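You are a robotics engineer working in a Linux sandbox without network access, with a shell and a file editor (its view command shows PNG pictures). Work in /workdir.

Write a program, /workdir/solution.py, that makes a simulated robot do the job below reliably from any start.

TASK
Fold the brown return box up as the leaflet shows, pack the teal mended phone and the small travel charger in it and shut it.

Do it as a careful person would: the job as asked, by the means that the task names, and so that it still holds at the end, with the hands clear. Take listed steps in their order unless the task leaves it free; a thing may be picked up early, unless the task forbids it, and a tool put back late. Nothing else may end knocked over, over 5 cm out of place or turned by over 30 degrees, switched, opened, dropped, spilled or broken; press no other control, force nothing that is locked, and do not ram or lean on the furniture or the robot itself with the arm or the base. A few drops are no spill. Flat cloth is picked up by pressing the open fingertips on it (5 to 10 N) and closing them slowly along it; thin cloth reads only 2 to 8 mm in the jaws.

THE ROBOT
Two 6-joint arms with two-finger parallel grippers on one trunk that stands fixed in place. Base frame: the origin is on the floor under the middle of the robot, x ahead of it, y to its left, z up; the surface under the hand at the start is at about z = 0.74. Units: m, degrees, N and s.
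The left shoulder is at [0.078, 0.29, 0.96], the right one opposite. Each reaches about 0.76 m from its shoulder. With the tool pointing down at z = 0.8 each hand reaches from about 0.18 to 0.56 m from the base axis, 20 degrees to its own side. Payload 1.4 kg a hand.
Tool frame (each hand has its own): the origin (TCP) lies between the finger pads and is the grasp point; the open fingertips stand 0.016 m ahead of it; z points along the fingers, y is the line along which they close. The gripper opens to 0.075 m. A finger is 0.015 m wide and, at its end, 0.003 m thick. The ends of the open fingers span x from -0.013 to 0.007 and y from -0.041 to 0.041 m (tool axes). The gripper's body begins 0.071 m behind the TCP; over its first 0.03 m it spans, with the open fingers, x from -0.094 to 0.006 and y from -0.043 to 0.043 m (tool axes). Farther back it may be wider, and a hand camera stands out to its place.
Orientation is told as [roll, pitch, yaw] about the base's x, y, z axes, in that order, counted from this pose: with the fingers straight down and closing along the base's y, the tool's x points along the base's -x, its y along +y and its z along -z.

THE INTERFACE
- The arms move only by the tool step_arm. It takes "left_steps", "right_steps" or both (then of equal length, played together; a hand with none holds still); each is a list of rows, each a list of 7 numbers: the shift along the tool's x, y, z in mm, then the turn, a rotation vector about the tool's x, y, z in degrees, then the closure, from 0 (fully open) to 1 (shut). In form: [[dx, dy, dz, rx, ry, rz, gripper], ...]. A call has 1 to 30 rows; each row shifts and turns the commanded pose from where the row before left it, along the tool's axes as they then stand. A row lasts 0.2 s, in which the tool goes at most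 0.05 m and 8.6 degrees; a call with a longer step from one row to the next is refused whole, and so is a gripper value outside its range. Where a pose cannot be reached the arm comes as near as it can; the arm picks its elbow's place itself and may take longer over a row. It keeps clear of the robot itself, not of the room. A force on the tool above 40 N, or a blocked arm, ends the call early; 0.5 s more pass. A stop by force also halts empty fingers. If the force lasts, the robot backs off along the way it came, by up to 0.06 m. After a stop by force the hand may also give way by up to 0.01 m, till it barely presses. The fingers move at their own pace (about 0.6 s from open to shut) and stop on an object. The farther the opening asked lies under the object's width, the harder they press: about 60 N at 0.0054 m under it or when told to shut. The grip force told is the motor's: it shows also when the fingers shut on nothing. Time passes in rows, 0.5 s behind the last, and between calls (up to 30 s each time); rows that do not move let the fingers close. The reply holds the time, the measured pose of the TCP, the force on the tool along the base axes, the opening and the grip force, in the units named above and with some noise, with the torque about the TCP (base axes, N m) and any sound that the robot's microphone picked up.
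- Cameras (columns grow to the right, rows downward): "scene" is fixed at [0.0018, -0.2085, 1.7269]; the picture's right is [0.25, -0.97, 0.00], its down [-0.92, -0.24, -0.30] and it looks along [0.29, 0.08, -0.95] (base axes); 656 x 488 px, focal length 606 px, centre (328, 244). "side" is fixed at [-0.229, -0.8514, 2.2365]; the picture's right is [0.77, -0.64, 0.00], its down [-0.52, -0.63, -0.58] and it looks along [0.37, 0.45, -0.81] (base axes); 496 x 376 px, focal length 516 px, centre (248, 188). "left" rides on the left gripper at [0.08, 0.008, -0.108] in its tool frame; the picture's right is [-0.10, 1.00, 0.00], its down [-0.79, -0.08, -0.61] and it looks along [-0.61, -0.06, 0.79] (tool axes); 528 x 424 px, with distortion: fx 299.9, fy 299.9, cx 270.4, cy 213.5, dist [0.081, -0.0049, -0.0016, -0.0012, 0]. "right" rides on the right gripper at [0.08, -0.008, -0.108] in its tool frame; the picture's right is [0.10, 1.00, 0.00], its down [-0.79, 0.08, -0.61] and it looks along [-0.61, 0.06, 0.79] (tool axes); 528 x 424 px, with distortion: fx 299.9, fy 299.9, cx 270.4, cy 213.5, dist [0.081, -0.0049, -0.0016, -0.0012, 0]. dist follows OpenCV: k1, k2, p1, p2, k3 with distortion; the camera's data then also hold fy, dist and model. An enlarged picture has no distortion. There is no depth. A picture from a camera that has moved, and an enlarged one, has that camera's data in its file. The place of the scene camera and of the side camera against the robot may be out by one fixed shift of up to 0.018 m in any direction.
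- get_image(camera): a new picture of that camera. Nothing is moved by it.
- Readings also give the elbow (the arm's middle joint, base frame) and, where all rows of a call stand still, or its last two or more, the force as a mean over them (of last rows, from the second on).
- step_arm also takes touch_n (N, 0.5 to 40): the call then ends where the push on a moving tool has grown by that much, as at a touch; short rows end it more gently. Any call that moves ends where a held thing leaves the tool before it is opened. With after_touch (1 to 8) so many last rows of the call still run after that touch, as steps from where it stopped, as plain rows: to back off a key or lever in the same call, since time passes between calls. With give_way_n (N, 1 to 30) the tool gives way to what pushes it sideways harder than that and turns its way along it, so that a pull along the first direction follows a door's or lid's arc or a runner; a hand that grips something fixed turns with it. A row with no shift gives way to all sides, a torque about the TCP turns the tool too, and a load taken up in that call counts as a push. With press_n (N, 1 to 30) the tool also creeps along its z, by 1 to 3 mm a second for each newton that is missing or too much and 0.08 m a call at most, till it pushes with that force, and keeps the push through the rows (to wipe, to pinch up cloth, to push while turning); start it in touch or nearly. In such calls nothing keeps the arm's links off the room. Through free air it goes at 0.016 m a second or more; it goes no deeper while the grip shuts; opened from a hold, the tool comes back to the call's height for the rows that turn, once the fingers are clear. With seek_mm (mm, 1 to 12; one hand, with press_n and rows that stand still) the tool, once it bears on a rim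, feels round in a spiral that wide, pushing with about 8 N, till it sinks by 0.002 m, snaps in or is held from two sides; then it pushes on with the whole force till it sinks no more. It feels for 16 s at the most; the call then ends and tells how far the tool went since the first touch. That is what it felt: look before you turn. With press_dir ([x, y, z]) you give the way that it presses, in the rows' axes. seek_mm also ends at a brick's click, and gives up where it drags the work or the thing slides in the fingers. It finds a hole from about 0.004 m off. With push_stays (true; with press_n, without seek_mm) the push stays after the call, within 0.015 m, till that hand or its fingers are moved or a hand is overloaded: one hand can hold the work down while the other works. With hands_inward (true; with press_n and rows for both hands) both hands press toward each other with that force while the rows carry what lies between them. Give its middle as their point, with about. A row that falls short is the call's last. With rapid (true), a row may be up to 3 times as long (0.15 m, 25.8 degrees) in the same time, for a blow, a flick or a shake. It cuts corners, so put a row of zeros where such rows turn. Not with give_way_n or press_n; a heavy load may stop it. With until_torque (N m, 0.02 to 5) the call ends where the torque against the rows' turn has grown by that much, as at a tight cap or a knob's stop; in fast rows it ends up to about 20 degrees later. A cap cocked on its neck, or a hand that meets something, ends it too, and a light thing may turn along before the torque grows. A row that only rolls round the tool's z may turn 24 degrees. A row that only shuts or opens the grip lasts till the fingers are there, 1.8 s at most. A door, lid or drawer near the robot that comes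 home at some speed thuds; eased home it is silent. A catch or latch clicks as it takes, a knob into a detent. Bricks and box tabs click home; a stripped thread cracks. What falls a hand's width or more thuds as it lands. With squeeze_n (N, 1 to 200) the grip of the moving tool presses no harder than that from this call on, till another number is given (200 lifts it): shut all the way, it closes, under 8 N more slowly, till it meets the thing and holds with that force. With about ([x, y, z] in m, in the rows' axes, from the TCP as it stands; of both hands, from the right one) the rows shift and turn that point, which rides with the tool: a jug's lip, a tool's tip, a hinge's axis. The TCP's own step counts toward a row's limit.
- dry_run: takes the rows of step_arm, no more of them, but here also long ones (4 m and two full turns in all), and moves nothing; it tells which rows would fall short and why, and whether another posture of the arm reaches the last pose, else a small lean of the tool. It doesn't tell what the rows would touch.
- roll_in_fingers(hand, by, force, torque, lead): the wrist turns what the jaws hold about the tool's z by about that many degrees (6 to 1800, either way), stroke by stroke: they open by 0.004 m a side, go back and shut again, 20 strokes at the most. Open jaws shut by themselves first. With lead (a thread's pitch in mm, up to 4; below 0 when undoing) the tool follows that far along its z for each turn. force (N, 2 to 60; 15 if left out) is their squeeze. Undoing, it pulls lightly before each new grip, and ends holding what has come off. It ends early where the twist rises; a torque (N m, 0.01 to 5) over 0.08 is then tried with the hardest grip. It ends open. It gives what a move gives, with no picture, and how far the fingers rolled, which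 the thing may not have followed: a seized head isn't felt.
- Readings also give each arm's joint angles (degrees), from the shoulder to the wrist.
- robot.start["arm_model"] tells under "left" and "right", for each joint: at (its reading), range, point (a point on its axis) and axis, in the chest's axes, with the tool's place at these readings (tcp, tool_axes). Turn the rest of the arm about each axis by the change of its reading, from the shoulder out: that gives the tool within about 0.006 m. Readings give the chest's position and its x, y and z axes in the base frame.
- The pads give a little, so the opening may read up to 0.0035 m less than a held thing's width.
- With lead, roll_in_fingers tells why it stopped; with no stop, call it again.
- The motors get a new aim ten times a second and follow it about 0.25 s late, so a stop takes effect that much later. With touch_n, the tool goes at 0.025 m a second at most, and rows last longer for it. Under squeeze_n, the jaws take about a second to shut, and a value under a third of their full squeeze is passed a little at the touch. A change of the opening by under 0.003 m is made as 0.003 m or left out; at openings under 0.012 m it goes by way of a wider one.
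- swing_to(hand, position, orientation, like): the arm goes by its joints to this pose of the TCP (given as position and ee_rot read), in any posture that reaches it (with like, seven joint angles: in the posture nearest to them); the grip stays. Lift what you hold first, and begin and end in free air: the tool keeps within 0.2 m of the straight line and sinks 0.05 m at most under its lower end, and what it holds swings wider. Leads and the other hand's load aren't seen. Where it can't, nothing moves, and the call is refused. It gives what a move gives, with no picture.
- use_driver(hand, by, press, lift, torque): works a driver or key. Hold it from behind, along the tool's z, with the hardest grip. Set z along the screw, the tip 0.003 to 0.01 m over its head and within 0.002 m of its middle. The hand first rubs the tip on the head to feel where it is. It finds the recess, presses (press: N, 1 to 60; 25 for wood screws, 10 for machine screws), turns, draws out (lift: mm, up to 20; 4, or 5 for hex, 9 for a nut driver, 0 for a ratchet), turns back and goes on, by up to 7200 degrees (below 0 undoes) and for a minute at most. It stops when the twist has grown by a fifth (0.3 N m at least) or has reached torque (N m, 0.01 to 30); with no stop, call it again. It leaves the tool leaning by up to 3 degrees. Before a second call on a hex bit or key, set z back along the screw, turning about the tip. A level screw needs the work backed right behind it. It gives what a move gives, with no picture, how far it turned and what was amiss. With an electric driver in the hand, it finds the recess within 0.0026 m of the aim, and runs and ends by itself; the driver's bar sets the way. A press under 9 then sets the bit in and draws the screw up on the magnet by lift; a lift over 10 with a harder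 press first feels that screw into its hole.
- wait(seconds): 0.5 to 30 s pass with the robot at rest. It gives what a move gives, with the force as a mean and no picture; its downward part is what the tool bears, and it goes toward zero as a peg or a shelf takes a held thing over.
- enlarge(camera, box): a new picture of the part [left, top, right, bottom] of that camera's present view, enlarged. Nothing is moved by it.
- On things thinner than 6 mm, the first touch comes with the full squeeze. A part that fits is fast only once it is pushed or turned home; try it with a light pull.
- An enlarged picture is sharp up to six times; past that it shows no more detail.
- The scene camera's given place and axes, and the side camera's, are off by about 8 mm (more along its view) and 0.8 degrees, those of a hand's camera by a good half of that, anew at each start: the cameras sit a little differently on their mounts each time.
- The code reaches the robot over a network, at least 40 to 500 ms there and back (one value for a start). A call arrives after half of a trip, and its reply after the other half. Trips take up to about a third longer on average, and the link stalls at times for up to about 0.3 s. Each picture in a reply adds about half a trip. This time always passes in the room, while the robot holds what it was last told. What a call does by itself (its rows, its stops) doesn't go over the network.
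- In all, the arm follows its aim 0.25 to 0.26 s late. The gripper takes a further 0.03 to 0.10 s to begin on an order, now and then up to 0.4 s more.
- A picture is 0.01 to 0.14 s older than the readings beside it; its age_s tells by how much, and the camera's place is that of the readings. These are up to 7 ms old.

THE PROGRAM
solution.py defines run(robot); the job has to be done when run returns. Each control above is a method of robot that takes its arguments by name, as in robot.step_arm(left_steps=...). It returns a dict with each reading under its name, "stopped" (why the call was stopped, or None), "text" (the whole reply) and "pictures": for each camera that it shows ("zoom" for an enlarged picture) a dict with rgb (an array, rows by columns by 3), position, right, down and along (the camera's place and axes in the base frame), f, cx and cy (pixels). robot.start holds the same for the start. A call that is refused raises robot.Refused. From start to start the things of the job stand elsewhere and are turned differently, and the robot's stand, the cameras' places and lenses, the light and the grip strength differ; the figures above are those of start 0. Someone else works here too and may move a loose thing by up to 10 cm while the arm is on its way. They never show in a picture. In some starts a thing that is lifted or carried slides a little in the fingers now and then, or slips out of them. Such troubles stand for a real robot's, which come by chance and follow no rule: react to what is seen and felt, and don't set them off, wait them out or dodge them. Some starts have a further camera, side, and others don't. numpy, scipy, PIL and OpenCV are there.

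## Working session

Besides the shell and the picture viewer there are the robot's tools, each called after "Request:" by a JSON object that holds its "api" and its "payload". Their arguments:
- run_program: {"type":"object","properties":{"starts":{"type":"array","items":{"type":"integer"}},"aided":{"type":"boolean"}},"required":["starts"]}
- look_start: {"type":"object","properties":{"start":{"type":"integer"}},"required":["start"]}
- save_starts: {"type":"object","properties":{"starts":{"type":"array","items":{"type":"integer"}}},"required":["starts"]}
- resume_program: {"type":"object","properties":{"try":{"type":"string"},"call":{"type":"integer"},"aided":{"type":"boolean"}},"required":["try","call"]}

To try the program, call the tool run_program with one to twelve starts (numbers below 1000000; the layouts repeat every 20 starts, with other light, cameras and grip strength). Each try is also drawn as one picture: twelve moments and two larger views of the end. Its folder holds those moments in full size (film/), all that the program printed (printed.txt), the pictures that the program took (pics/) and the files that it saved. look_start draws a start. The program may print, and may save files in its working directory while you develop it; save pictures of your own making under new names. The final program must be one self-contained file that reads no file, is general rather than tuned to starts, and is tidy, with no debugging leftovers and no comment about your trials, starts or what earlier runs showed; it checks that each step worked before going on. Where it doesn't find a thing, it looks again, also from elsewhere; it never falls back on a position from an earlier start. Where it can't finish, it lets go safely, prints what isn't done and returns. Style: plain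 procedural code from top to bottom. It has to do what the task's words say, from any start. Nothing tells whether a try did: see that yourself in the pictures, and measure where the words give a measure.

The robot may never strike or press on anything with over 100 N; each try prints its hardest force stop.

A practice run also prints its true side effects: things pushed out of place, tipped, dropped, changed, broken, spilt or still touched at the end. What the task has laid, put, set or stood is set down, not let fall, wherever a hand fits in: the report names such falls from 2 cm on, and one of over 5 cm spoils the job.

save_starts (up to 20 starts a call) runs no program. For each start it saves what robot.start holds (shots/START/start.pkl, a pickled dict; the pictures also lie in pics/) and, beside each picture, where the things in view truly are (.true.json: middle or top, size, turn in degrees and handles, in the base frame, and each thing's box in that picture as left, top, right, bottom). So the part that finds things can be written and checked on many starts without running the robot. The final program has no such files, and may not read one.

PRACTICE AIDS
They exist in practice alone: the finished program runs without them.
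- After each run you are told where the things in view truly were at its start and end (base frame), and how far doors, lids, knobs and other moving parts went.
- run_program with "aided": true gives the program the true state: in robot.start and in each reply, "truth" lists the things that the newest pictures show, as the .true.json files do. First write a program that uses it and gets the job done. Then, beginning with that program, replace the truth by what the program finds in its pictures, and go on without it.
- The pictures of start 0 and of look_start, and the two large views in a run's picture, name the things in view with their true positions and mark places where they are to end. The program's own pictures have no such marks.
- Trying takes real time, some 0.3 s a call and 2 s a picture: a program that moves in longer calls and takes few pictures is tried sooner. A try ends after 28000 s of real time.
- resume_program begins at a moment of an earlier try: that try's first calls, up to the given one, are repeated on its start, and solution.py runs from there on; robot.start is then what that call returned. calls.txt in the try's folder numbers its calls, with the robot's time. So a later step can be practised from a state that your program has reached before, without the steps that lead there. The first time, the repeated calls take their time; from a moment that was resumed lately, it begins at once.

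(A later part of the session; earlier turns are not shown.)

```bash
cd /workdir; cat src/g_lid.py src/h_things.py src/i_run.py src/x.py src/c_box.py
```

```text
def take_front(height=20):
    """Take the finished front wall between the right hand's fingers."""
    hold, = best_of("right", ([S["box"] @ frame(leaning(180, aside, 180), (along, -0.0581, height / 1000))]
                              for along in (0, 0.03, -0.03) for aside in (15, 25, 35, 0)), 12)
    come_to("right", hold, closure(0.026))
    set_grip("right", 1.0, rows=5, squeeze_n=30)
    return inv(S["box"]) @ hold


def release_front():
    ease_off("right", [tip("right")] * 2)
    set_grip("right", closure(0.022), squeeze_n=200)
    withdraw("right")


def raise_back():
    """Tilt the tray so that the left hand gets under the lid's end, and swing the back wall upright with the lid on it."""
    hold = take_front()
    pivot = S["box"] @ frame(p=(0, -0.063, 0))
    go("right", pivot @ frame(rx(6 * DEG)) @ inv(pivot) @ S["box"] @ hold, pace=0.004, within=0.002)
    H = crease("back")
    out = heading(H[:3, 0])
    angles, radii = np.r_[np.arange(2, 105, 3), 104], np.r_[np.linspace(0.172, 0.14, 20), [0.14] * 16]
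    start, *poses = best_of("left", ([touching(R, carry(H, (0.205, 0, 0.001)), -UP)] + arc(H, R, angles, radii)[0]
                                     for R in leans_of("left", out, (52, 45))))
    come_to("left", start, 1.0)
    go("left", poses[0], pace=0.008)
    follow("right", [S["box"] @ hold] * 3, [[(-UP * 4, None)]] * 3)
    expect({"back": 40}, ("back", "lid"))
    follow("left", poses[1:], rest=2)
    peek("back up", "left", "right")
    follow("left", poses[:11:-1])
    go("left", drawn_back(tip("left"), 0.06))
    release_front()
    withdraw("left")


def crease_flat(name, folder, along, radius, turns, peak=178):
    """Rock the box onto its lid, so that a wing or the flap comes down on one hand's fingertips, and fold that flat."""
    pinner, sense = ("right", 1) if folder == "left" else ("left", -1)
    H = crease(name, angles={**S["angles"], "back": 0, "lid": 0})
    along *= np.sign(H[:3, 1] @ S["box"][:3, 1])
    angles = np.r_[np.linspace(40, peak, 24), peak, peak]
    out = heading(H[:3, 0])

    def plan(R):
        under = touching(R, carry(H, (radius - 0.011, along, -CARD / 2)), -UP)
        return [shifted(drawn_back(under, 0.03), H[:3, 0] * 0.01), under] + arc(H, R, angles, radius, along)[0]

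    start, under, *poses = best_of(folder, (plan(leaning(out + off, 50, out + off + sense * camera)) for off in turns for camera in (90, 65)))
    normals = arc(H, np.eye(3), angles, radius)[1]
    come_to(folder, start, 1.0, 0.14, 0.004)
    go(folder, under, pace=0.012, within=0.0015)

    def rocking(R):
        panels = [crease("back") @ frame(ry(-angle * DEG)) for angle in np.linspace(S["angles"]["back"] + 14, 0, 16)]
        return [touching(R, carry(P, (0.094, 0, CARD / 2)), -P[:3, 2]) for P in panels]

    rock = best_of(pinner, map(rocking, leans_of(pinner, out + 180, (30, 38))))
    come_to(pinner, rock[0], 1.0, 0.14)
    forces = np.r_[np.zeros(len(rock) - 3), np.linspace(1, 20, 8)]
    try:
        follow(pinner, rock + rock[-1:] * 5, [[(-UP * f + H[:3, 0] * min(f, 2), None)] for f in forces], rest=2)
        peek("rocked", folder, pinner)
        slid = H[:3, 0] * ((tip(pinner) - rock[-1])[:3, 3] @ H[:3, 0])
        poses = [shifted(T, slid) for T in poses]
        expect({name: 76 if name == "flap" else 91}, ("back", "lid"), (name,))
        track(folder, poses, [[(n * 5.5, None)] for n in normals], piece=2, behind=0.004)
        peek(name + " peak", folder)
        ease_off(folder, poses[-5:5:-1])
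        go(folder, drawn_back(tip(folder), 0.06), pace=0.01)
        unpin(pinner)
        follow(pinner, rock[-5::-1])
        for hand in (pinner, folder):
            withdraw(hand)
    finally:
        clear_hands()
        rock_back()


def rock_back():
    """The box may stay on its lid: nudge the tray's front down. A box that lies level is not touched."""
    hinge = S["box"] @ frame(p=(0, 0.0616, 0))
    way = [carry(hinge @ frame(rx(-tilt * DEG)), (0, -0.126, 0.016)) for tilt in np.linspace(58, 24, 9)]
    way += [way[-1] - S["box"][:3, 1] * out for out in (0.008, 0.016, 0.024, 0.032)]
    hand = "right" if S["box"][1, 3] < 0.05 or abs(yaw_of(S["box"])) < 45 * DEG else "left"
    home = heading(ARM_FOOT[hand] - way[-1])
    poses = best_of(hand, ([frame(leaning(home, tilt, home), point) for point in way] for tilt in (0, 10, 20, 30)))
    come_to(hand, poses[0], 1.0, 0.16, 0.004)
    peek("rock1", hand)
    follow(hand, poses[1:], rest=1)
    peek("rock2", hand)
    withdraw(hand)


def on_corner(back, lid, lean, width, depth):
    """The left hand's pose astride the lid's front corner, with its rear fingertip this far down the lid's outer face."""
    P = placed("lid", angles={"back": back, "lid": lid})
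    rear = heading(S["box"][:3, 1])
    R = leaning(rear, lean, rear + 90) @ ry(-np.interp(lean, (-30, 50), (22, 10)) * DEG)
    return frame(R, carry(P, (0.01, 0.215 - depth, -CARD / 2 - 0.0005)) - R[:, 1] * np.sign(R[:, 1] @ S["box"][:3, 1]) * width / 2)


def lid_way(keys, counts):
    """Each key holds the back wall's and the lid's crease angles, the hand's lean, its opening and depth (mm), and its push."""
    rows = np.vstack([keys[:1]] + [np.linspace(a, b, n + 1)[1:] for a, b, n in zip(keys, keys[1:], counts)])
    return ([on_corner(*row[:3], *row[3:5] / 1000) for row in rows], [[(in_section(row[5:]), None)] for row in rows],
            [closure(row[3] / 1000) for row in rows])


def lid_station():
    edge = S["edge"][1, 3]
    return lying(0.35, max(min(edge - 0.07, 0.11), edge - 0.215), -6 * DEG)


def shut_lid():
    """Swing the lid over with the left hand astride its corner; the front finger bends the flap in behind the front wall."""
    take_front(26)
    poses, pushes, grips = lid_way([(30, 3, 52, 50, 14, 0, 0), (42, 5, 52, 50, 14, 0, 0), (70, 8, 52, 46, 14, -1.3, 0.5),
                                    (86, 10, 50, 40, 18, -2, -1), (89, 17, 42, 35, 22, -1.5, -3)], (3, 7, 5, 4))
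    come_to("left", drawn_back(poses[0], 0.03), closure(0.05), 0.16)
    expect({"back": 88, "lid": 92, "flap": 86}, ("back", "lid"))
    track("left", poses, pushes, grips=grips, most=3)
    release_front()
    poses, pushes, grips = lid_way([(89, 17, 42, 35, 22, -1.5, -3), (89, 40, 0, 35, 22, -1, -2.5), (89, 58, -19, 22, 22, 0, -2.5),
                                    (88, 80, -38, 22, 22, 0.5, -2.5), (88, 84, -25, 32, 22, 0, -3), (88, 87, -5, 32, 22, 0, -5),
                                    (90, 90, 10, 32, 22, -1, -8), (90, 90, 10, 32, 22, -1, -14)], (9, 6, 6, 3, 3, 3, 3))
    track("left", poses[1:], pushes[1:], grips=grips[1:], most=3)
    T = tip("left")
    ease_off("left", [shifted(T, UP * z) for z in (0.001, 0.001, 0.002, 0.003)])
    go("left", shifted(T, UP * 0.03), pace=0.006)
    peek("let go", "left")
    withdraw("left")


# ---------------------------------------------------------------- the phone and the charger

SIZES = {"phone": np.array([0.112, 0.046, 0.017]), "charger": np.array([0.045, 0.032, 0.023])}     # the charger without its prongs
BERTHS = {"phone": 0.0225, "charger": -0.025}       # where each lies in the box, toward the lid from its middle
BITES = {"phone": 0.004, "charger": 0.012}           # how high above their undersides the fingertips take them


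def blobs(name, picture):
    """Patches on the table that look like the thing, as (misfit, pose on the board)."""
    rgb = np.log(cv2.GaussianBlur(picture["rgb"].astype(np.float32), (0, 0), 0.7) + 6)
    image = rgb[..., 1] - rgb[..., 0] if name == "phone" else rgb.min(2)
    image[picture["hidden"]] = np.nan
    size = SIZES[name]
    xs, ys = np.arange(0.1, 0.8, 0.001), np.arange(-0.55, 0.5, 0.001)
    view = from_above(picture, image, xs, ys, BOARD_Z + 0.7 * size[2])
    if not np.isfinite(view).any():
        return
    if name == "phone":
        levels, tidying = np.nanpercentile(view, 80) + np.array([0.035, 0.06, 0.1, 0.17, 0.3]), cv2.MORPH_CLOSE
    else:
        levels, tidying = np.arange(3.9, 5.5, 0.12), cv2.MORPH_OPEN
    for level in levels:
        mask = cv2.morphologyEx(np.uint8(view > level), tidying, np.ones((9, 9), np.uint8))
        for contour in cv2.findContours(mask, cv2.RETR_LIST, cv2.CHAIN_APPROX_SIMPLE)[0]:
            (column, row), sides, angle = cv2.minAreaRect(contour)
            off = np.abs(np.sort(sides)[::-1] - size[:2] * 1000 - 2)
            filled = cv2.contourArea(cv2.convexHull(contour) if name == "phone" else contour) / (sides[0] * sides[1] + 1)
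            if off.max() < 16 and filled > 0.75 and cv2.contourArea(contour, True) < 0:
                yaw = (90 - angle if sides[0] > sides[1] else -angle) * DEG
                pose = frame(rz(yaw), (xs[0] + row / 1000, ys[0] + column / 1000, BOARD_Z))
                ring = sample(view, cv2.boxPoints(((column, row), (sides[0] + 18, sides[1] + 18), angle))[None])
                core = sample(view, cv2.boxPoints(((column, row), (sides[0] - 14, sides[1] - 14), angle))[None])
                contrast = np.nanmin(core) - np.nanmax(ring) if name == "charger" and np.isfinite(ring).any() else 1
                yield off.sum() / 20 + 3 * (1 - filled) - min(contrast, 1), pose


def find_thing(name, picture):
    found = sorted(blobs(name, picture), key=lambda pair: pair[0])
    if name == "charger" and "phone" in S:
        found = [pair for pair in found if (np.abs(inv(S["phone"]) @ pair[1])[:2, 3] > SIZES["phone"][:2] / 2).any()]
    S["dbg"] = found
    if found and found[0][0] < 0.45:
        pose = found[0][1]
        return shifted(pose, UP * CARD * (np.abs(inv(S["box"]) @ pose)[:2, 3] < (0.08, 0.06)).all())


def locate(name):
    """Look for a thing with the scene camera, and from above with the right hand where that fails."""
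    for x, y in ((0.42, -0.17), (0.38, 0.1)):
        pose = find_thing(name, look_closely(corners((-260, 260), (-240, 240), (0,)) + (x, y, BOARD_Z)))
        if pose is not None:
            return pose
    for x, y in ((0.32, -0.25), (0.48, -0.25), (0.46, -0.05), (0.32, 0.0)):
        travel("right", viewpoint("right", np.array([x, y, BOARD_Z]), leaning(180, 10, 180), 0.34), grip=0.0)
        pose = find_thing(name, look("right"))
        if pose is not None:
            return pose
    raise GiveUp(f"the {name} is not to be seen")


def berth(name):
    return S["box"] @ frame(p=(0, BERTHS[name], CARD / 2))


def is_packed(name):
    off = inv(berth(name)) @ S[name]
    return (np.abs(off[:2, 3]) < (0.013, 0.007)).all() and abs(off[1, 0]) < np.sin(12 * DEG)


def carrying_plans(name):
    """Ways to take a thing across its width and set it in its berth: over it, on it, before the box, over the berth, in it."""
    for tilt in (0, 12, -10, 24, 33):
        for ends in ((0, 0), (180, 0), (0, 180), (180, 180)):
            hold = frame(leaning(0, tilt, 0), (0, 0, BITES[name] + 0.005 * abs(np.sin(tilt * DEG))))
            take, put = (T @ frame(rz(end * DEG)) @ hold for T, end in zip((S[name], berth(name)), ends))
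            before = shifted(put, S["box"][:3, 1] * (-0.075 - SIZES[name][1] / 2 - BERTHS[name]))
            yield [shifted(take, UP * 0.075), take, shifted(before, UP * 0.028), shifted(put, UP * 0.047), put]


def take(name):
    """Close in on a thing, watching it through the hand camera, and grip it; returns the rest of the way."""
    width = SIZES[name][1]
    for height in (0.06, 0.03) * 3:
        plan = best_of("right", carrying_plans(name), 12)
        over = shifted(plan[1], UP * height)
        if height > 0.05:
            come_to("right", over, 0.0, 0.1, 0.004)
        else:
            travel("right", over)
        last, picture = S[name], look("right")
        keep(f"{S['robot'].n}_{name}", picture)
        S[name] = find_thing(name, picture)
        if S[name] is None:
            raise GiveUp(f"the {name} is gone")
        if norm((S[name] - last)[:3, 3]) > 0.004: print(name, height, (S[name] - last)[:3, 3] * 1000, round(S["dbg"][0][0], 2))
        if height < 0.05 and norm((S[name] - last)[:2, 3]) < 0.01:
            break
    plan = best_of("right", carrying_plans(name), 12)
    travel("right", shifted(plan[1], UP * 0.025), grip=closure(width + 0.02))
    go("right", plan[1], pace=0.01, within=0.002)
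    set_grip("right", 1.0, rows=6, squeeze_n=35)
    if not 0.6 * width < S["right"]["width"] < width + 0.004:
        set_grip("right", 0.0, squeeze_n=200)
        raise GiveUp(f"the {name} is not in the fingers")
    return plan[2:]


def pack(name):
    S[name] = locate(name)
    before, over, put = take(name)
    go("right", shifted(tip("right"), UP * 0.03), pace=0.012)
    travel("right", before)
    go("right", frame(before[:3, :3], (*before[:2, 3], over[2, 3])), pace=0.012, within=0.0015)
    peek("held", "right")
    go("right", over, pace=0.012, within=0.0015)
    go("right", shifted(put, UP * 0.005), pace=0.01, within=0.0015)
    follow("right", [shifted(put, UP * z) for z in (0.003, 0.001, 0, 0)], [[(-UP * f, None)] for f in (0, 1, 2, 2)], rest=2)
    peek("down", "right")
    set_grip("right", closure(S["right"]["width"] + 0.006), squeeze_n=200)
    go("right", drawn_back(tip("right"), 0.05), pace=0.01)
    withdraw("right")


# ---------------------------------------------------------------- the job

def bent(name, least):
    return lambda: S["angles"][name] >= least


def first_side():
    side = "right" if yaw_of(S["box"]) < 0 else "left"
    goal = side_station(side)
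    until("lay the blank by the board's edge", lambda: is_by_edge(goal), lambda: drag_by_slot(goal), 4)
    raise_side(side)


def is_by_edge(goal):
    off = inv(goal) @ S["box"]
    return abs(off[0, 3]) < 0.018 and abs(off[1, 3]) < 0.035 and abs(yaw_of(off)) < 10 * DEG


def second_side():
    side = min(SIDES, key=lambda side: S["angles"][side + " side"])
    bring_box(side_station(side))
    raise_side(side)


def front_station():
    return station(0, 0.385, max(0.072, S["edge"][1, 3] - 0.17))


def ears():
    bring_box(front_station(), 0.02, 8)
    fold_ears()


def front():
    bring_box(front_station(), 0.015, 5)
    fold_front()


def back():
    bring_box(station(0, 0.345, max(0.175, S["edge"][1, 3] - 0.14)), 0.015, 6)
    raise_back()


def flap():
    bring_box(station(0, 0.345, max(0.18, S["edge"][1, 3] - 0.14)), 0.02, 10)
    crease_flat("flap", "left", 0, 0.023, (0, -12, -24), 138)


def wing(side):
    bring_box(station(86, 0.455, max(0.13, S["edge"][1, 3] - 0.14)), 0.018, 8)
    if side == "left":
        crease_flat("left wing", "right", 0.008, 0.022, (0, 12, 24), 174)
    else:
        crease_flat("right wing", "left", 0.008, 0.022, (0, 12, -12), 174)


def packing(name):
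    bring_box(lid_station(), 0.02, 8)
    pack(name)
    S[name] = locate(name)


def lid():
    bring_box(lid_station(), 0.02, 8)
    shut_lid()


STEPS = [
    ("first", lambda: max(S["angles"]["left side"], S["angles"]["right side"]) > 52, first_side),
    ("second", lambda: min(S["angles"]["left side"], S["angles"]["right side"]) > 52, second_side),
    ("ears", lambda: not open_ears(), ears),
    ("front", bent("front", 84), front),
    ("back", bent("back", 25), back),
    ("flap", bent("flap", 55), flap),
    ("left wing", bent("left wing", 78), lambda: wing("left")),
    ("right wing", bent("right wing", 78), lambda: wing("right")),
    ("phone", lambda: "phone" in S and is_packed("phone"), lambda: packing("phone")),
    ("charger", lambda: "charger" in S and is_packed("charger"), lambda: packing("charger")),
    ("lid", bent("lid", 80), lid)]


def job(first=None, last=None, tries=2):
    names = [s[0] for s in STEPS]
    try:
        for what, done, step in STEPS[names.index(first) if first else 0:names.index(last) + 1 if last else None]:
            until(what, done, step, tries if what != "front" else 1)
            ckpt(what.replace(" ", "_"))
    except Unfinished as trouble:
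        print("NOT DONE:", trouble)


def run(robot):
    at = auto(robot)
    S["peeks"] = ["blocked", "peak", "rock"]
    S["trace"] = "right"; S["watch"] = ["left lid wing"]; S["mute"] = ["ear", "side", "front", "top", "inner"]
    job("left wing", "left wing", 1)


# ---------------------------------------------------------------- the folding box

# Each panel's parent, the middle of its crease (mm) and the way in which it lies from there.
CREASES = {"front": ("base", (0, -61.6), (0, -1)), "top": ("front", (0, -100.7), (0, -1)), "inner": ("top", (0, -107.7), (0, -1)),
           "back": ("base", (0, 61.6), (0, 1)), "lid": ("back", (0, 100.5), (0, 1)), "flap": ("lid", (0, 213.6), (0, 1))}
SIDES = {"left": -1, "right": 1}
for side, s in SIDES.items():
    CREASES[side + " side"] = ("base", (s * 81.5, 0), (s, 0))
    CREASES[side + " front ear"] = (side + " side", (s * 101.9, -58.1), (0, -1))
    CREASES[side + " back ear"] = (side + " side", (s * 101.9, 58.1), (0, 1))
    CREASES[side + " wing"] = ("lid", (s * 77, 160), (s, 0))


def flat_crease(name):
    _, middle, way = CREASES[name]
    return frame(rz(np.arctan2(way[1], way[0])), (middle[0] / 1000, middle[1] / 1000, 0))


def placed(name, box=None, angles=None):
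    """The move that takes a panel from the flat blank's axes to where it is in the room."""
    box, angles = S["box"] if box is None else box, S["angles"] if angles is None else angles
    if name == "base":
        return box
    return crease(name, box, angles) @ frame(ry(-angles[name] * DEG)) @ inv(flat_crease(name))


def crease(name, box=None, angles=None):
    """A crease's frame: x where its panel would lie unfolded, y along it, z toward the inside of the box."""
    return placed(CREASES[name][0], box, angles) @ flat_crease(name)


def spot(u, v, z=0.0):
    return carry(S["box"], np.array([u, v, z]) / 1000)


def heading(v):
    return np.arctan2(v[1], v[0]) / DEG
```

```bash
cd /workdir; cat src/dev.py src/c_fit.py src/e_cal.py
```

```text
# ---------------------------------------------------------------- development only
import pickle, time, os
np.set_printoptions(suppress=True, precision=1, linewidth=200)


class Counted:
    def __init__(self, robot, n=0):
        self.robot, self.n, self.start, self.Refused, self.last = robot, n, robot.start, robot.Refused, robot.start

    def __getattr__(self, name):
        def call(**kw):
            self.n += 1
            self.last = getattr(self.robot, name)(**kw)
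            for l in self.last["text"].splitlines():
                if "heard" in l: print(">>", self.n, l[7:])
            return self.last
        return call


def ckpt(name):
    pickle.dump(({k: v for k, v in S.items() if k != "robot"}, S["robot"].n), open(f"ck_{name}.pkl", "wb"))
    open("ck.txt", "a").write(f"{name} {S['robot'].n}\n")


def restore(robot, path):
    state, n = pickle.load(open(path, "rb"))
    S.clear(); S.update(state); S["robot"] = Counted(robot, n)


def auto(robot):
    import glob
    for d in sorted(glob.glob("/workdir/runs/*_start*"), reverse=True)[:400]:
        if not os.path.exists(d + "/ck.txt") or not os.path.exists(d + "/calls.txt"): continue
        times = {l.split()[0]: float(l.split()[1]) for l in open(d + "/calls.txt") if l[0].isdigit()}
        for name, n in [l.split() for l in open(d + "/ck.txt")][::-1]:
            if abs(times.get(n, -9) - robot.start["time_s"]) < 0.2:
                state, m = pickle.load(open(f"{d}/ck_{name}.pkl", "rb"))
                if m == int(n) and all(norm(np.subtract(state["reply"][h + "_position"], robot.start[h + "_position"])) < 0.008 for h in HANDS):
                    restore(robot, f"{d}/ck_{name}.pkl")
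                    return name
    raise RuntimeError("no checkpoint")


def truth():
    return {t["name"].replace("brown return box", "").strip() or "box": t for t in S["robot"].last.get("truth", [])}


def tell(label="", *hands):
    t = truth()
    s = label
    for k, v in t.items():
        pass
    for h in hands:
        s += f" {h[0]}{np.int32(np.round(inbox_(tip(h)[:3, 3])))} w{S[h]['width'] * 1000:.0f} Fz{S['reply'][h + '_wrist_force'][2]:.0f}"
    if "box" in t: s += " " + box_off(t)
    s += " | " + ", ".join(f"{abbr(short(k))} {v['now']:.0f}" for k, v in sorted(t.items()) if "now" in v and abs(v["now"]) > 2.9 and not any(w in k for w in S.get("mute", ["back ear"])))
    snd = {k: v for k, v in S["reply"].items() if "sound" in k or "hear" in k}
    print(s, snd or "")


def keep(name, picture):
    pickle.dump((picture, truth(), {k: S[k] for k in ("box", "angles", "gauge") if k in S}), open(f"p_{name}.pkl", "wb"))
    cv2.imwrite(f"p_{name}.png", picture["rgb"][..., ::-1])


def snap(name, r=0.15, c=None):
    c = S["box"][:3, 3] if c is None else c
    keep(name, look_closely(c + corners((-r * 700, r * 700), (-r * 700, r * 700), (0, 40))))


def short(k):
    return {"front wall": "front", "wall top": "top", "inner wall": "inner", "back wall": "back", "lid flap": "flap"}.get(k, k.replace("lid wing", "wing"))


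def cheat(name="seen"):
    """Follow the box by the truth (aided runs only)."""
    p = look_closely(spot(0, 30) + corners((-190, 190), (-190, 190), (0, 40)))
    t = truth()
    if "box" in t:
        T = lying(*t["box"]["centre"][:2], t["box"]["yaw"] * DEG)
        if "gauge" not in S: S["gauge"] = S["box"] @ inv(T)
        S["box"] = S["gauge"] @ T
    for k, v in t.items():
        if "now" in v: S["angles"][short(k)] = v["now"]
    if name:
        keep(f"{S['robot'].n:04d}_" + name.replace(" ", "_"), p); tell(f"{S['robot'].n} {name}:")


def peek(label, *hands):
    if not any(w in label for w in S.get("peeks", [])): return
    p = look(hands[0])
    t = truth()
    keep(f"{S['robot'].n}_" + label.replace(" ", "_"), p)
    tell(label, *hands)




def inbox_(p):
    return carry(inv(S["box"]), p) * 1000


def trace(hand, T):
    p = look(S["trace"] if S["trace"] in HANDS else hand)
    keep(f"{S['robot'].n}_tr", p)
    t = truth()
    print(f"w{S[hand]['width'] * 1000:.0f}", inbox_(tip(hand)[:3, 3]), inbox_(tip(hand)[:3, 3]) - inbox_(T[:3, 3]), "F", inbox_(np.array(S["reply"][hand + "_wrist_force"]) / 1000 + S["box"][:3, 3]),
          box_off(t), ", ".join(f"{short(k).replace('left ', 'L').replace('right ', 'R')} {v['now']:.0f}" for k, v in t.items() if "now" in v and abs(v["now"]) > 2.9 and any(w in k for w in S.get("watch", [""]))))


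def model_force(hand):
    q = S[hand]["q"]; T = true_tip(hand, q)
    J = np.array([np.r_[(true_tip(hand, q + e * 1e-5) - T)[:3, 3], rotvec(true_tip(hand, q + e * 1e-5)[:3, :3] @ T[:3, :3].T)] for e in np.eye(6)]) / 1e-5
    return inbox_(np.linalg.solve(J, STIFFNESS * (S[hand]["aim"] - q))[:3] / 1000 + S["box"][:3, 3])


def extra():
    return [l for l in S["reply"]["text"].splitlines() if not l.startswith(("left", "right", "chest", "time"))]


def abbr(k):
    return k.replace("left ", "L").replace("right ", "R").replace(" ear", "E").replace("front", "fr").replace("back", "bk")


def report(pictures, state, match, seen):
    t = truth()
    n = S["robot"].n
    line = f"{n} {str(S.get('what'))[:6]}" + f" m{match * 100:.0f}/{seen * 100:.0f}" * int(match < 0.96 or seen < 0.75) + f" {state['x']:.0f},{state['y']:.0f},{state['yaw']:.0f}"
    if "box" in t and "gauge" in S:
        T = S["gauge"] @ lying(*t["box"]["centre"][:2], t["box"]["yaw"] * DEG)
        e = np.array([state['x'] - T[0, 3] * 1000, state['y'] - T[1, 3] * 1000, wrap(state['yaw'] * DEG - yaw_of(T)) / DEG])
        if np.abs(e).max() > 1.6: line += f" ERR {e}"
        if t["box"]["tilt"]: line += f" TILT {t['box']['tilt']}"
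    now = {short(k): v["now"] for k, v in t.items() if "now" in v}
    old = S.get("before", state)
    for k in CREASES:
        off = k in now and abs(now[k] - state[k]) > (7 if k not in S["caught"] else 12)
        if off or abs(state[k] - old[k]) > 6 and k not in S["caught"]:
            line += f" {abbr(k)} {state[k]:.0f}" + (f"({now[k]:.0f}{'!' * off})" if k in now else "")
    print(line)
    for i, p in enumerate(pictures):
        name = f"{n:04d}_{i}_" + re.sub(r"\W", "_", str(S.get("what")))[:12]
        p = {k: v for k, v in p.items() if k not in ("card", "flutes", "unsure")}
        pickle.dump((p, t, dict({k: S[k] for k in ("box", "angles", "gauge", "touched", "caught", "before") if k in S}, state=state)), open(f"p_{name}.pkl", "wb"))
        cv2.imwrite(f"p_{name}.png", p["rgb"][..., ::-1])


def gauge():
    look_at_blank()
    t = truth()
    if "box" in t: S["gauge"] = S["box"] @ inv(lying(*t["box"]["centre"][:2], t["box"]["yaw"] * DEG))


def box_off(t):
    if "box" not in t or "gauge" not in S: return ""
    D = inv(S["box"]) @ S["gauge"] @ lying(*t["box"]["centre"][:2], t["box"]["yaw"] * DEG)
    return f"box{D[0, 3] * 1000:+.0f}{D[1, 3] * 1000:+.0f}{yaw_of(D) / DEG:+.0f}t{t['box']['tilt']}"


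# ---------------------------------------------------------------- seeing the box as it is folded

def mirrored(half):
    return half + [(-u, v) for u, v in half[::-1]]


PANELS = {"base": mirrored([(81.5, -61.6), (81.5, 61.6)]), "front": mirrored([(83.3, -100.7), (83.3, -61.6)]),
          "top": mirrored([(79, -107.7), (79, -100.7)]), "inner": mirrored([(60.5, -148.3), (75.8, -145.3), (78.7, -107.7)]),
          "back": mirrored([(82, 61.6), (82, 100.5)]), "lid": mirrored([(78.3, 100.5), (78.3, 213.6)]),
          "flap": mirrored([(72.3, 213.6), (60.5, 245.3)])}
for side, s in SIDES.items():
    for part, shape in {"side": [(81.5, -59), (121, -59), (121, 59), (81.5, 59)],
                        "front ear": [(84.8, -109.3), (109.3, -109.3), (119, -89.5), (119, -58.1), (84.8, -58.1)],
                        "back ear": [(85, 58.1), (119, 58.1), (119, 85), (109, 105), (85, 105)],
                        "wing": [(77, 107), (88.3, 111.3), (99, 123), (108.4, 141), (108.4, 195.5), (77, 208.5)]}.items():
        PANELS[f"{side} {part}"] = [(s * u, v) for u, v in shape[::s]]
CORNERS = np.array([shape + shape[-1:] * (6 - len(shape)) for shape in PANELS.values()]) / 1000
SLABS = np.concatenate([np.pad(CORNERS, ((0, 0), (0, 0), (0, 1)), constant_values=z) for z in (-CARD / 2, CARD / 2)], 1)
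OUTWARD = (np.roll(CORNERS, -1, 1) - CORNERS)[..., ::-1] * (1, -1)
HINGES = {name: (flat_crease(name), inv(flat_crease(name))) for name in CREASES}


def ribbon_samples():
    """Points on the cut edges that show the card's flutes, with their normals and their panels' numbers."""
    samples = [(i, point, normal) for i, name in enumerate(PANELS) if " " in name
               for point, normal in zip(*edge_samples(np.array(PANELS[name]) / 1000, 0.003, 0.015)) if normal[0] * np.sign(point[0]) > 0.8]
    owners, points, normals = map(np.array, zip(*samples))
    return owners, np.c_[points, 0 * owners], np.c_[normals, 0 * owners]


RIBBON_PANELS, RIBBON_POINTS, RIBBON_NORMALS = ribbon_samples()


def panel_moves(state):
    moves = {"base": lying(state["x"] / 1000, state["y"] / 1000, state["yaw"] * DEG)}
    for name, (parent, _, _) in CREASES.items():
        moves[name] = moves[parent] @ HINGES[name][0] @ frame(ry(-state[name] * DEG)) @ HINGES[name][1]
    return np.array([moves[name] for name in PANELS])


def slab_corners(moves):
    return SLABS @ moves[:, :3, :3].transpose(0, 2, 1) + moves[:, None, :3, 3]


def silhouette(picture, moves):
    mask = np.zeros(picture["rgb"].shape[:2], np.uint8)
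    for spots in np.int32(np.clip(project(picture, slab_corners(moves)), -4000, 4000) * 16):
        cv2.fillConvexPoly(mask, cv2.convexHull(spots), 1, shift=4)
    return mask


def ribbons(picture, moves):
    """Where the cut edges fall in the picture, and how squarely each shows; 0 where a panel hides it."""
    R, eye = moves[:, :3, :3], picture["pose"][:3, 3]
    X = np.einsum("nij,nj->ni", R[RIBBON_PANELS], RIBBON_POINTS) + moves[RIBBON_PANELS, :3, 3]
    facing = np.einsum("nij,nj->ni", R[RIBBON_PANELS], RIBBON_NORMALS) @ unit(eye - X[0])
    start, end = (X - moves[:, None, :3, 3]) @ R, (eye - moves[:, None, :3, 3]) @ R
    share = start[..., 2:] / (start[..., 2:] - end[..., 2:])
    hits = (start + share * (end - start))[..., :2]
    inside = (hits @ OUTWARD.transpose(0, 2, 1) <= (CORNERS * OUTWARD).sum(2)[:, None]).all(2)
    covered = (inside & (share[..., 0] > 1e-4) & (share[..., 0] < 1)).any(0)
    return project(picture, X), np.clip(1.6 * facing - 0.4, 0, 1) * ~covered


def read_card(picture):
    """Add to a picture its grain (mm per pixel), and how much each pixel looks like card and like a cut edge."""
    grain = 1000 * norm(picture["pose"][:3, 3] - S["box"][:3, 3]) / picture["f"]
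    warm = warmth(picture)
    grey = np.percentile(warm[~picture["hidden"]], 25)
    brown = np.percentile(warm[~picture["hidden"]], 97)
    card = np.clip((warm - (grey + 0.6 * (brown - grey))) / (0.15 * (brown - grey)), -1, 1)
    body = np.zeros(card.shape, np.uint8)
    for shape in BODY if "hand" not in picture else ():
        cv2.fillConvexPoly(body, cv2.convexHull(np.int32(np.clip(project(picture, shape), -9000, 9000))), 1)
    card = np.where((body > 0) & (card < 0), 0.3 * card, card) * ~picture["hidden"]
    light = cv2.GaussianBlur(np.log(picture["rgb"][..., 0].astype(np.float32) + 8), (0, 0), 0.55 / grain)
    slope_x, slope_y = (cv2.Sobel(light, -1, *order, scale=1 / (8 * grain)) for order in ((1, 0), (0, 1)))
    a, b, c = (cv2.GaussianBlur(part, (0, 0), 1.3 / grain) for part in (slope_x ** 2, slope_x * slope_y, slope_y ** 2))
    flutes = np.sqrt(np.maximum((a + c) / 2 - np.hypot((a - c) / 2, b), 0))
    flutes *= cv2.dilate(np.uint8(card > 0), np.ones((int(6 / grain) | 1,) * 2, np.uint8))
    flutes = np.minimum(flutes / max(np.percentile(flutes[flutes > 0], 98.5), 0.04), 1.3)
    picture.update(grain=grain, card=np.float32(card), flutes=np.float32(flutes), unsure=picture["hidden"] | (body > 0))
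    return picture


def agreement(pictures, state):
    """How well the box in this state explains the pictures, in square millimetres."""
    moves, total = panel_moves(state), 0.0
    for picture in pictures:
        mask = silhouette(picture, moves)
        spots, facing = ribbons(picture, moves)
        total += cv2.mean(picture["card"], mask)[0] * cv2.countNonZero(mask) * picture["grain"] ** 2
        total += 24 * facing @ np.nan_to_num(sample(picture["flutes"], spots[None])[0] - 0.25)
    return total


def shift_roughly(picture, state, turns):
    """The best place for the box's silhouette anywhere in the picture, turned by one of these angles."""
    step = max(1, round(3 / picture["grain"]))
    card = cv2.blur(picture["card"], (step, step))[::step, ::step]
    size = [2 * n for n in card.shape]
    spectrum, best = np.fft.rfft2(card, size), (-np.inf,)
    for turn in turns:
        mask = silhouette(picture, panel_moves({**state, "yaw": state["yaw"] + turn}))[::step, ::step]
        scores = np.fft.irfft2(spectrum * np.fft.rfft2(mask, size).conj(), size)
        best = max(best, (scores.max(), turn, np.unravel_index(scores.argmax(), size)))
    shift = step * ((np.array(best[2]) + card.shape) % size - card.shape)[::-1]
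    middle = np.array([state["x"], state["y"], 1000 * BOARD_Z + 15]) / 1000
    slopes = project(picture, middle + np.eye(3)[:2] / 1000) - project(picture, middle)
    dx, dy = np.linalg.solve(slopes.T, shift)
    return {**state, "x": state["x"] + dx, "y": state["y"] + dy, "yaw": state["yaw"] + best[1]}


def fit_state(pictures, state, groups):
    """Search each group of creases through all their angles, and polish the pose and all angles in smaller and smaller steps."""
    expected = dict(state)
    searched = {name for group in groups for name in group}
    free = [name for name in CREASES if name in searched or state[name] > 15 and name not in S["caught"]]

    def merit(state):
        return agreement(pictures, state) - sum(min(abs(state[name] - expected[name]), 20) * (1.5 if name in searched else 3) for name in free)

    def polish(state, steps):
        best = merit(state)
        for step in steps:
            for name in ["x", "y", "yaw"] + free:
                for sense in (1, -1):
                    while True:
                        trial = {**state, name: state[name] + sense * step * {"x": 1, "y": 1, "yaw": 0.5}.get(name, 2)}
                        score = merit(trial)
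                        if score <= best or name in CREASES and not 0 <= trial[name] < 125:
                            break
                        state, best = trial, score
        return state

    state = polish(state, (2, 1))
    for group in groups:
        grid = itertools.product(range(0, 116, 3 * len(group) + len(group) // 3 * 5), repeat=len(group))
        state = max([state] + [{**state, **dict(zip(group, angles))} for angles in grid], key=merit)
    return polish(state, (2, 1, 1, 0.5, 0.5, 0.25))


def outline_match(picture, state):
    """The share of the box's outline that has card just inside and none just outside, and the share that is in view."""
    mask = silhouette(picture, panel_moves(state))
    inside, outside = (cv2.distanceTransform(m, cv2.DIST_L2, 3) * picture["grain"] for m in (mask, 1 - mask))
    rim, ring = (inside > 2.5) & (inside < 5), (outside > 2) & (outside < 4.5)
    seen = ~picture["unsure"]
    wrong = (rim & seen & (picture["card"] < 0)).sum() + (ring & seen & (picture["card"] > 0)).sum()
    return 1 - 2 * wrong / (((rim | ring) & seen).sum() + 1), ((rim | ring) & seen).sum() / ((rim | ring).sum() + 1)


def box_state():
    return {**S["angles"], "x": S["box"][0, 3] * 1000, "y": S["box"][1, 3] * 1000, "yaw": yaw_of(S["box"]) / DEG}


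# ---------------------------------------------------------------- getting one's bearings

# Views of the blank for a hand camera: the hand's pitch, roll and turn (degrees), and the distance.
SURVEY = [(5, 0, 0, .36), (0, 0, 60, .3), (25, 25, 50, .26), (30, 0, 0, .2), (25, -25, -50, .26), (0, 0, -60, .28), (0, 0, 0, .22)]


def look_at_blank():
    return look_closely(carry(S["box"], np.c_[OUTLINE * 1.1, 0 * OUTLINE[:, 0]]))


def find_blank():
    for _ in range(3):
        S["scene"] = look("scene")
        _, S["box"] = search_blank(S["scene"])
        S["spells"].append(S["box"])
        if use_view(look_at_blank()):
            return calibrate()
        S["spells"].pop()
    raise Unfinished("the flat box is not to be seen")


def blank_has_stayed():
    fit = fit_blank(look_at_blank(), S["box"])
    if fit is None:
        return False
    moved = inv(S["scene_views"][-1]["seen"]) @ fit[0]
    shift = S["scene_views"][-1]["pose"][:3, :3] @ (fit[0] - S["scene_views"][-1]["seen"])[:3, 3]
    sight = unit(S["box"][:3, 3] - S["scene"]["pose"][:3, 3])
    return norm(np.cross(shift, sight)) < 0.002 and abs(yaw_of(moved)) < 1 * DEG


def survey(hand):
    middle = carry(S["box"], (0, 0.02, 0))
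    way = np.arctan2(*(middle - ARM_FOOT[hand])[1::-1])
    for i, (pitch, roll, turn, distance) in enumerate(SURVEY):
        turns = (rz(way) @ ry(-(pitch + more) * DEG) @ rx(roll * DEG) @ POINT_DOWN @ rz(turn * DEG) for more in range(0, 40, 5))
        T = next((T for T in (viewpoint(hand, middle, R, distance) for R in turns) if slack(hand, T) > 3), None)
        if T is not None:
            a, b = S[hand]["aim"], joints_for(hand, T)
            send({hand: list(np.linspace(a, b, int(np.abs(b - a).max() / (6 * DEG)) + 2)[1:]) + [b] * 2})
            if use_view(look(hand)) and len(S[hand]["views"]) == 1:
                calibrate()
    go(hand, shifted(tip(hand), UP * 0.08), park(hand))


def get_bearings():
    """Find the blank and the board's edge, and calibrate both arms on views of the blank."""
    S.update(spells=[], scene_views=[], errors=np.zeros(42), angles=dict.fromkeys(CREASES, 0.0), touched=[], caught=set())
    for hand in HANDS:
        swing(hand, park(hand))
    find_blank()
    for hand in HANDS:
        for _ in range(3):
            S[hand]["views"] = []
            survey(hand)
            if blank_has_stayed() and len(S[hand]["views"]) > 3:
                break
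            print("   again", hand, len(S[hand]["views"]))
            S[hand]["views"] = []
            find_blank()
        else:
            raise Unfinished(f"the {hand} hand's camera does not show the box")
    r = calibrate()
    S["calibrated"] = True
    S["edge"] = find_edge(S["scene"])
    print("cal", round(np.sqrt((r ** 2).mean()), 2), round(np.abs(r).max(), 1), [(len(S[h]["views"]), len(S[h]["apexes"])) for h in HANDS], "edge", S["edge"][1, 3].round(3), round(yaw_of(S["edge"]) / DEG))
```

```bash
cd /workdir; cat runs/111_start0/printed.txt | cut -c1-170; ls runs/111_start0 | head -50
```

```text
rocked r[-88 166  -2] w0 Fz3 l[  0 161  -3] w0 Fz24 box+4+17-2t42 | bk 34, Lwing 38, lid 8, flap 82 
w0 [-90.4 164.2  13.8] [ 4.9 -3.8  1.3] F [-2.  -1.2 -4.9] box+4+17-2t42 Lwing 47
w0 [-89.1 164.6  17.5] [ 3.5 -3.4  1.6] F [-3.7 -0.2 -5. ] box+4+17-2t42 Lwing 50
w0 [-87.9 164.7  18.8] [ 1.1 -3.3  0. ] F [-2.7 -0.6 -3.7] box+5+17-2t42 Lwing 54
w0 [-87.1 165.4  18.5] [-2.3 -2.6 -2.4] F [-3.7 -1.9 -3.1] box+5+17-2t42 Lwing 54
w0 [-83.8 167.5  19.1] [-3.7 -0.5 -3.1] F [-4.6  0.3 -1.1] box+5+17-2t42 Lwing 61
w0 [-78.6 168.6  18.8] [-3.5  0.6 -3.5] F [-5.3  1.3  0.7] box+5+17-2t42 Lwing 70
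w0 [-76.1 170.   15.9] [-6.1  2.  -5.4] F [-6.2  0.6  2.5] box+5+17-2t42 Lwing 73
w0 [-73.6 172.3  12.2] [-8.3  4.3 -6.9] F [-8.2  1.6  3. ] box+5+17-2t42 Lwing 75
w0 [-71.4 173.3   8.8] [-9.6  5.3 -7.7] F [-8.4  1.4  1.9] box+6+17-2t42 Lwing 79
w0 [-70.6 174.2   5.6] [-11.8   6.2  -7.6] F [-9.7  1.3  3. ] box+7+16-2t40 Lwing 76
w0 [-69.1 173.9   2.7] [-12.7   5.9  -6.5] F [-12.7   2.8   4.4] box+7+15-2t39 Lwing 77
w0 [-68.1 173.5   1.2] [-13.1   5.5  -3.6] F [-16.8   2.3   8.7] box+7+14-2t38 Lwing 77
w0 [-66.8 173.2   0.1] [-11.8   5.2  -4.8] F [-18.3   2.6   9.6] box+8+13-2t37 Lwing 78
left wing peak r[-67 173   0] w0 Fz10 box+8+13-2t37 | bk 37, Lwing 78, flap 82 
rock1 l[ -2  10 115] w0 Fz1 box+7-0-2t0 | bk 35, Lwing 44, lid 5, flap 82 
rock2 l[ -1 -74  61] w0 Fz-0 box+7-0-2t0 | bk 35, Lwing 44, lid 5 
548 left w 446,74,82 flap 70(82!) Lwing 44
NOT DONE: could not left wing
calls.txt
ck.txt
ck_548.pkl
film
film.png
p_0548_0_left_wing.pkl
p_0548_0_left_wing.png
p_502_rocked.pkl
p_502_rocked.png
p_504_tr.pkl
p_504_tr.png
p_506_tr.pkl
p_506_tr.png
p_508_tr.pkl
p_508_tr.png
p_510_tr.pkl
p_510_tr.png
p_512_tr.pkl
p_512_tr.png
p_514_tr.pkl
p_514_tr.png
p_516_tr.pkl
p_516_tr.png
p_518_tr.pkl
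p_518_tr.png
p_520_tr.pkl
p_520_tr.png
p_522_tr.pkl
p_522_tr.png
p_524_tr.pkl
p_524_tr.png
p_526_tr.pkl
p_526_tr.png
p_528_tr.pkl
p_528_tr.png
p_529_left_wing_peak.pkl
p_529_left_wing_peak.png
p_543_rock1.pkl
p_543_rock1.png
p_545_rock2.pkl
p_545_rock2.png
pics
printed.txt
solution.py
```

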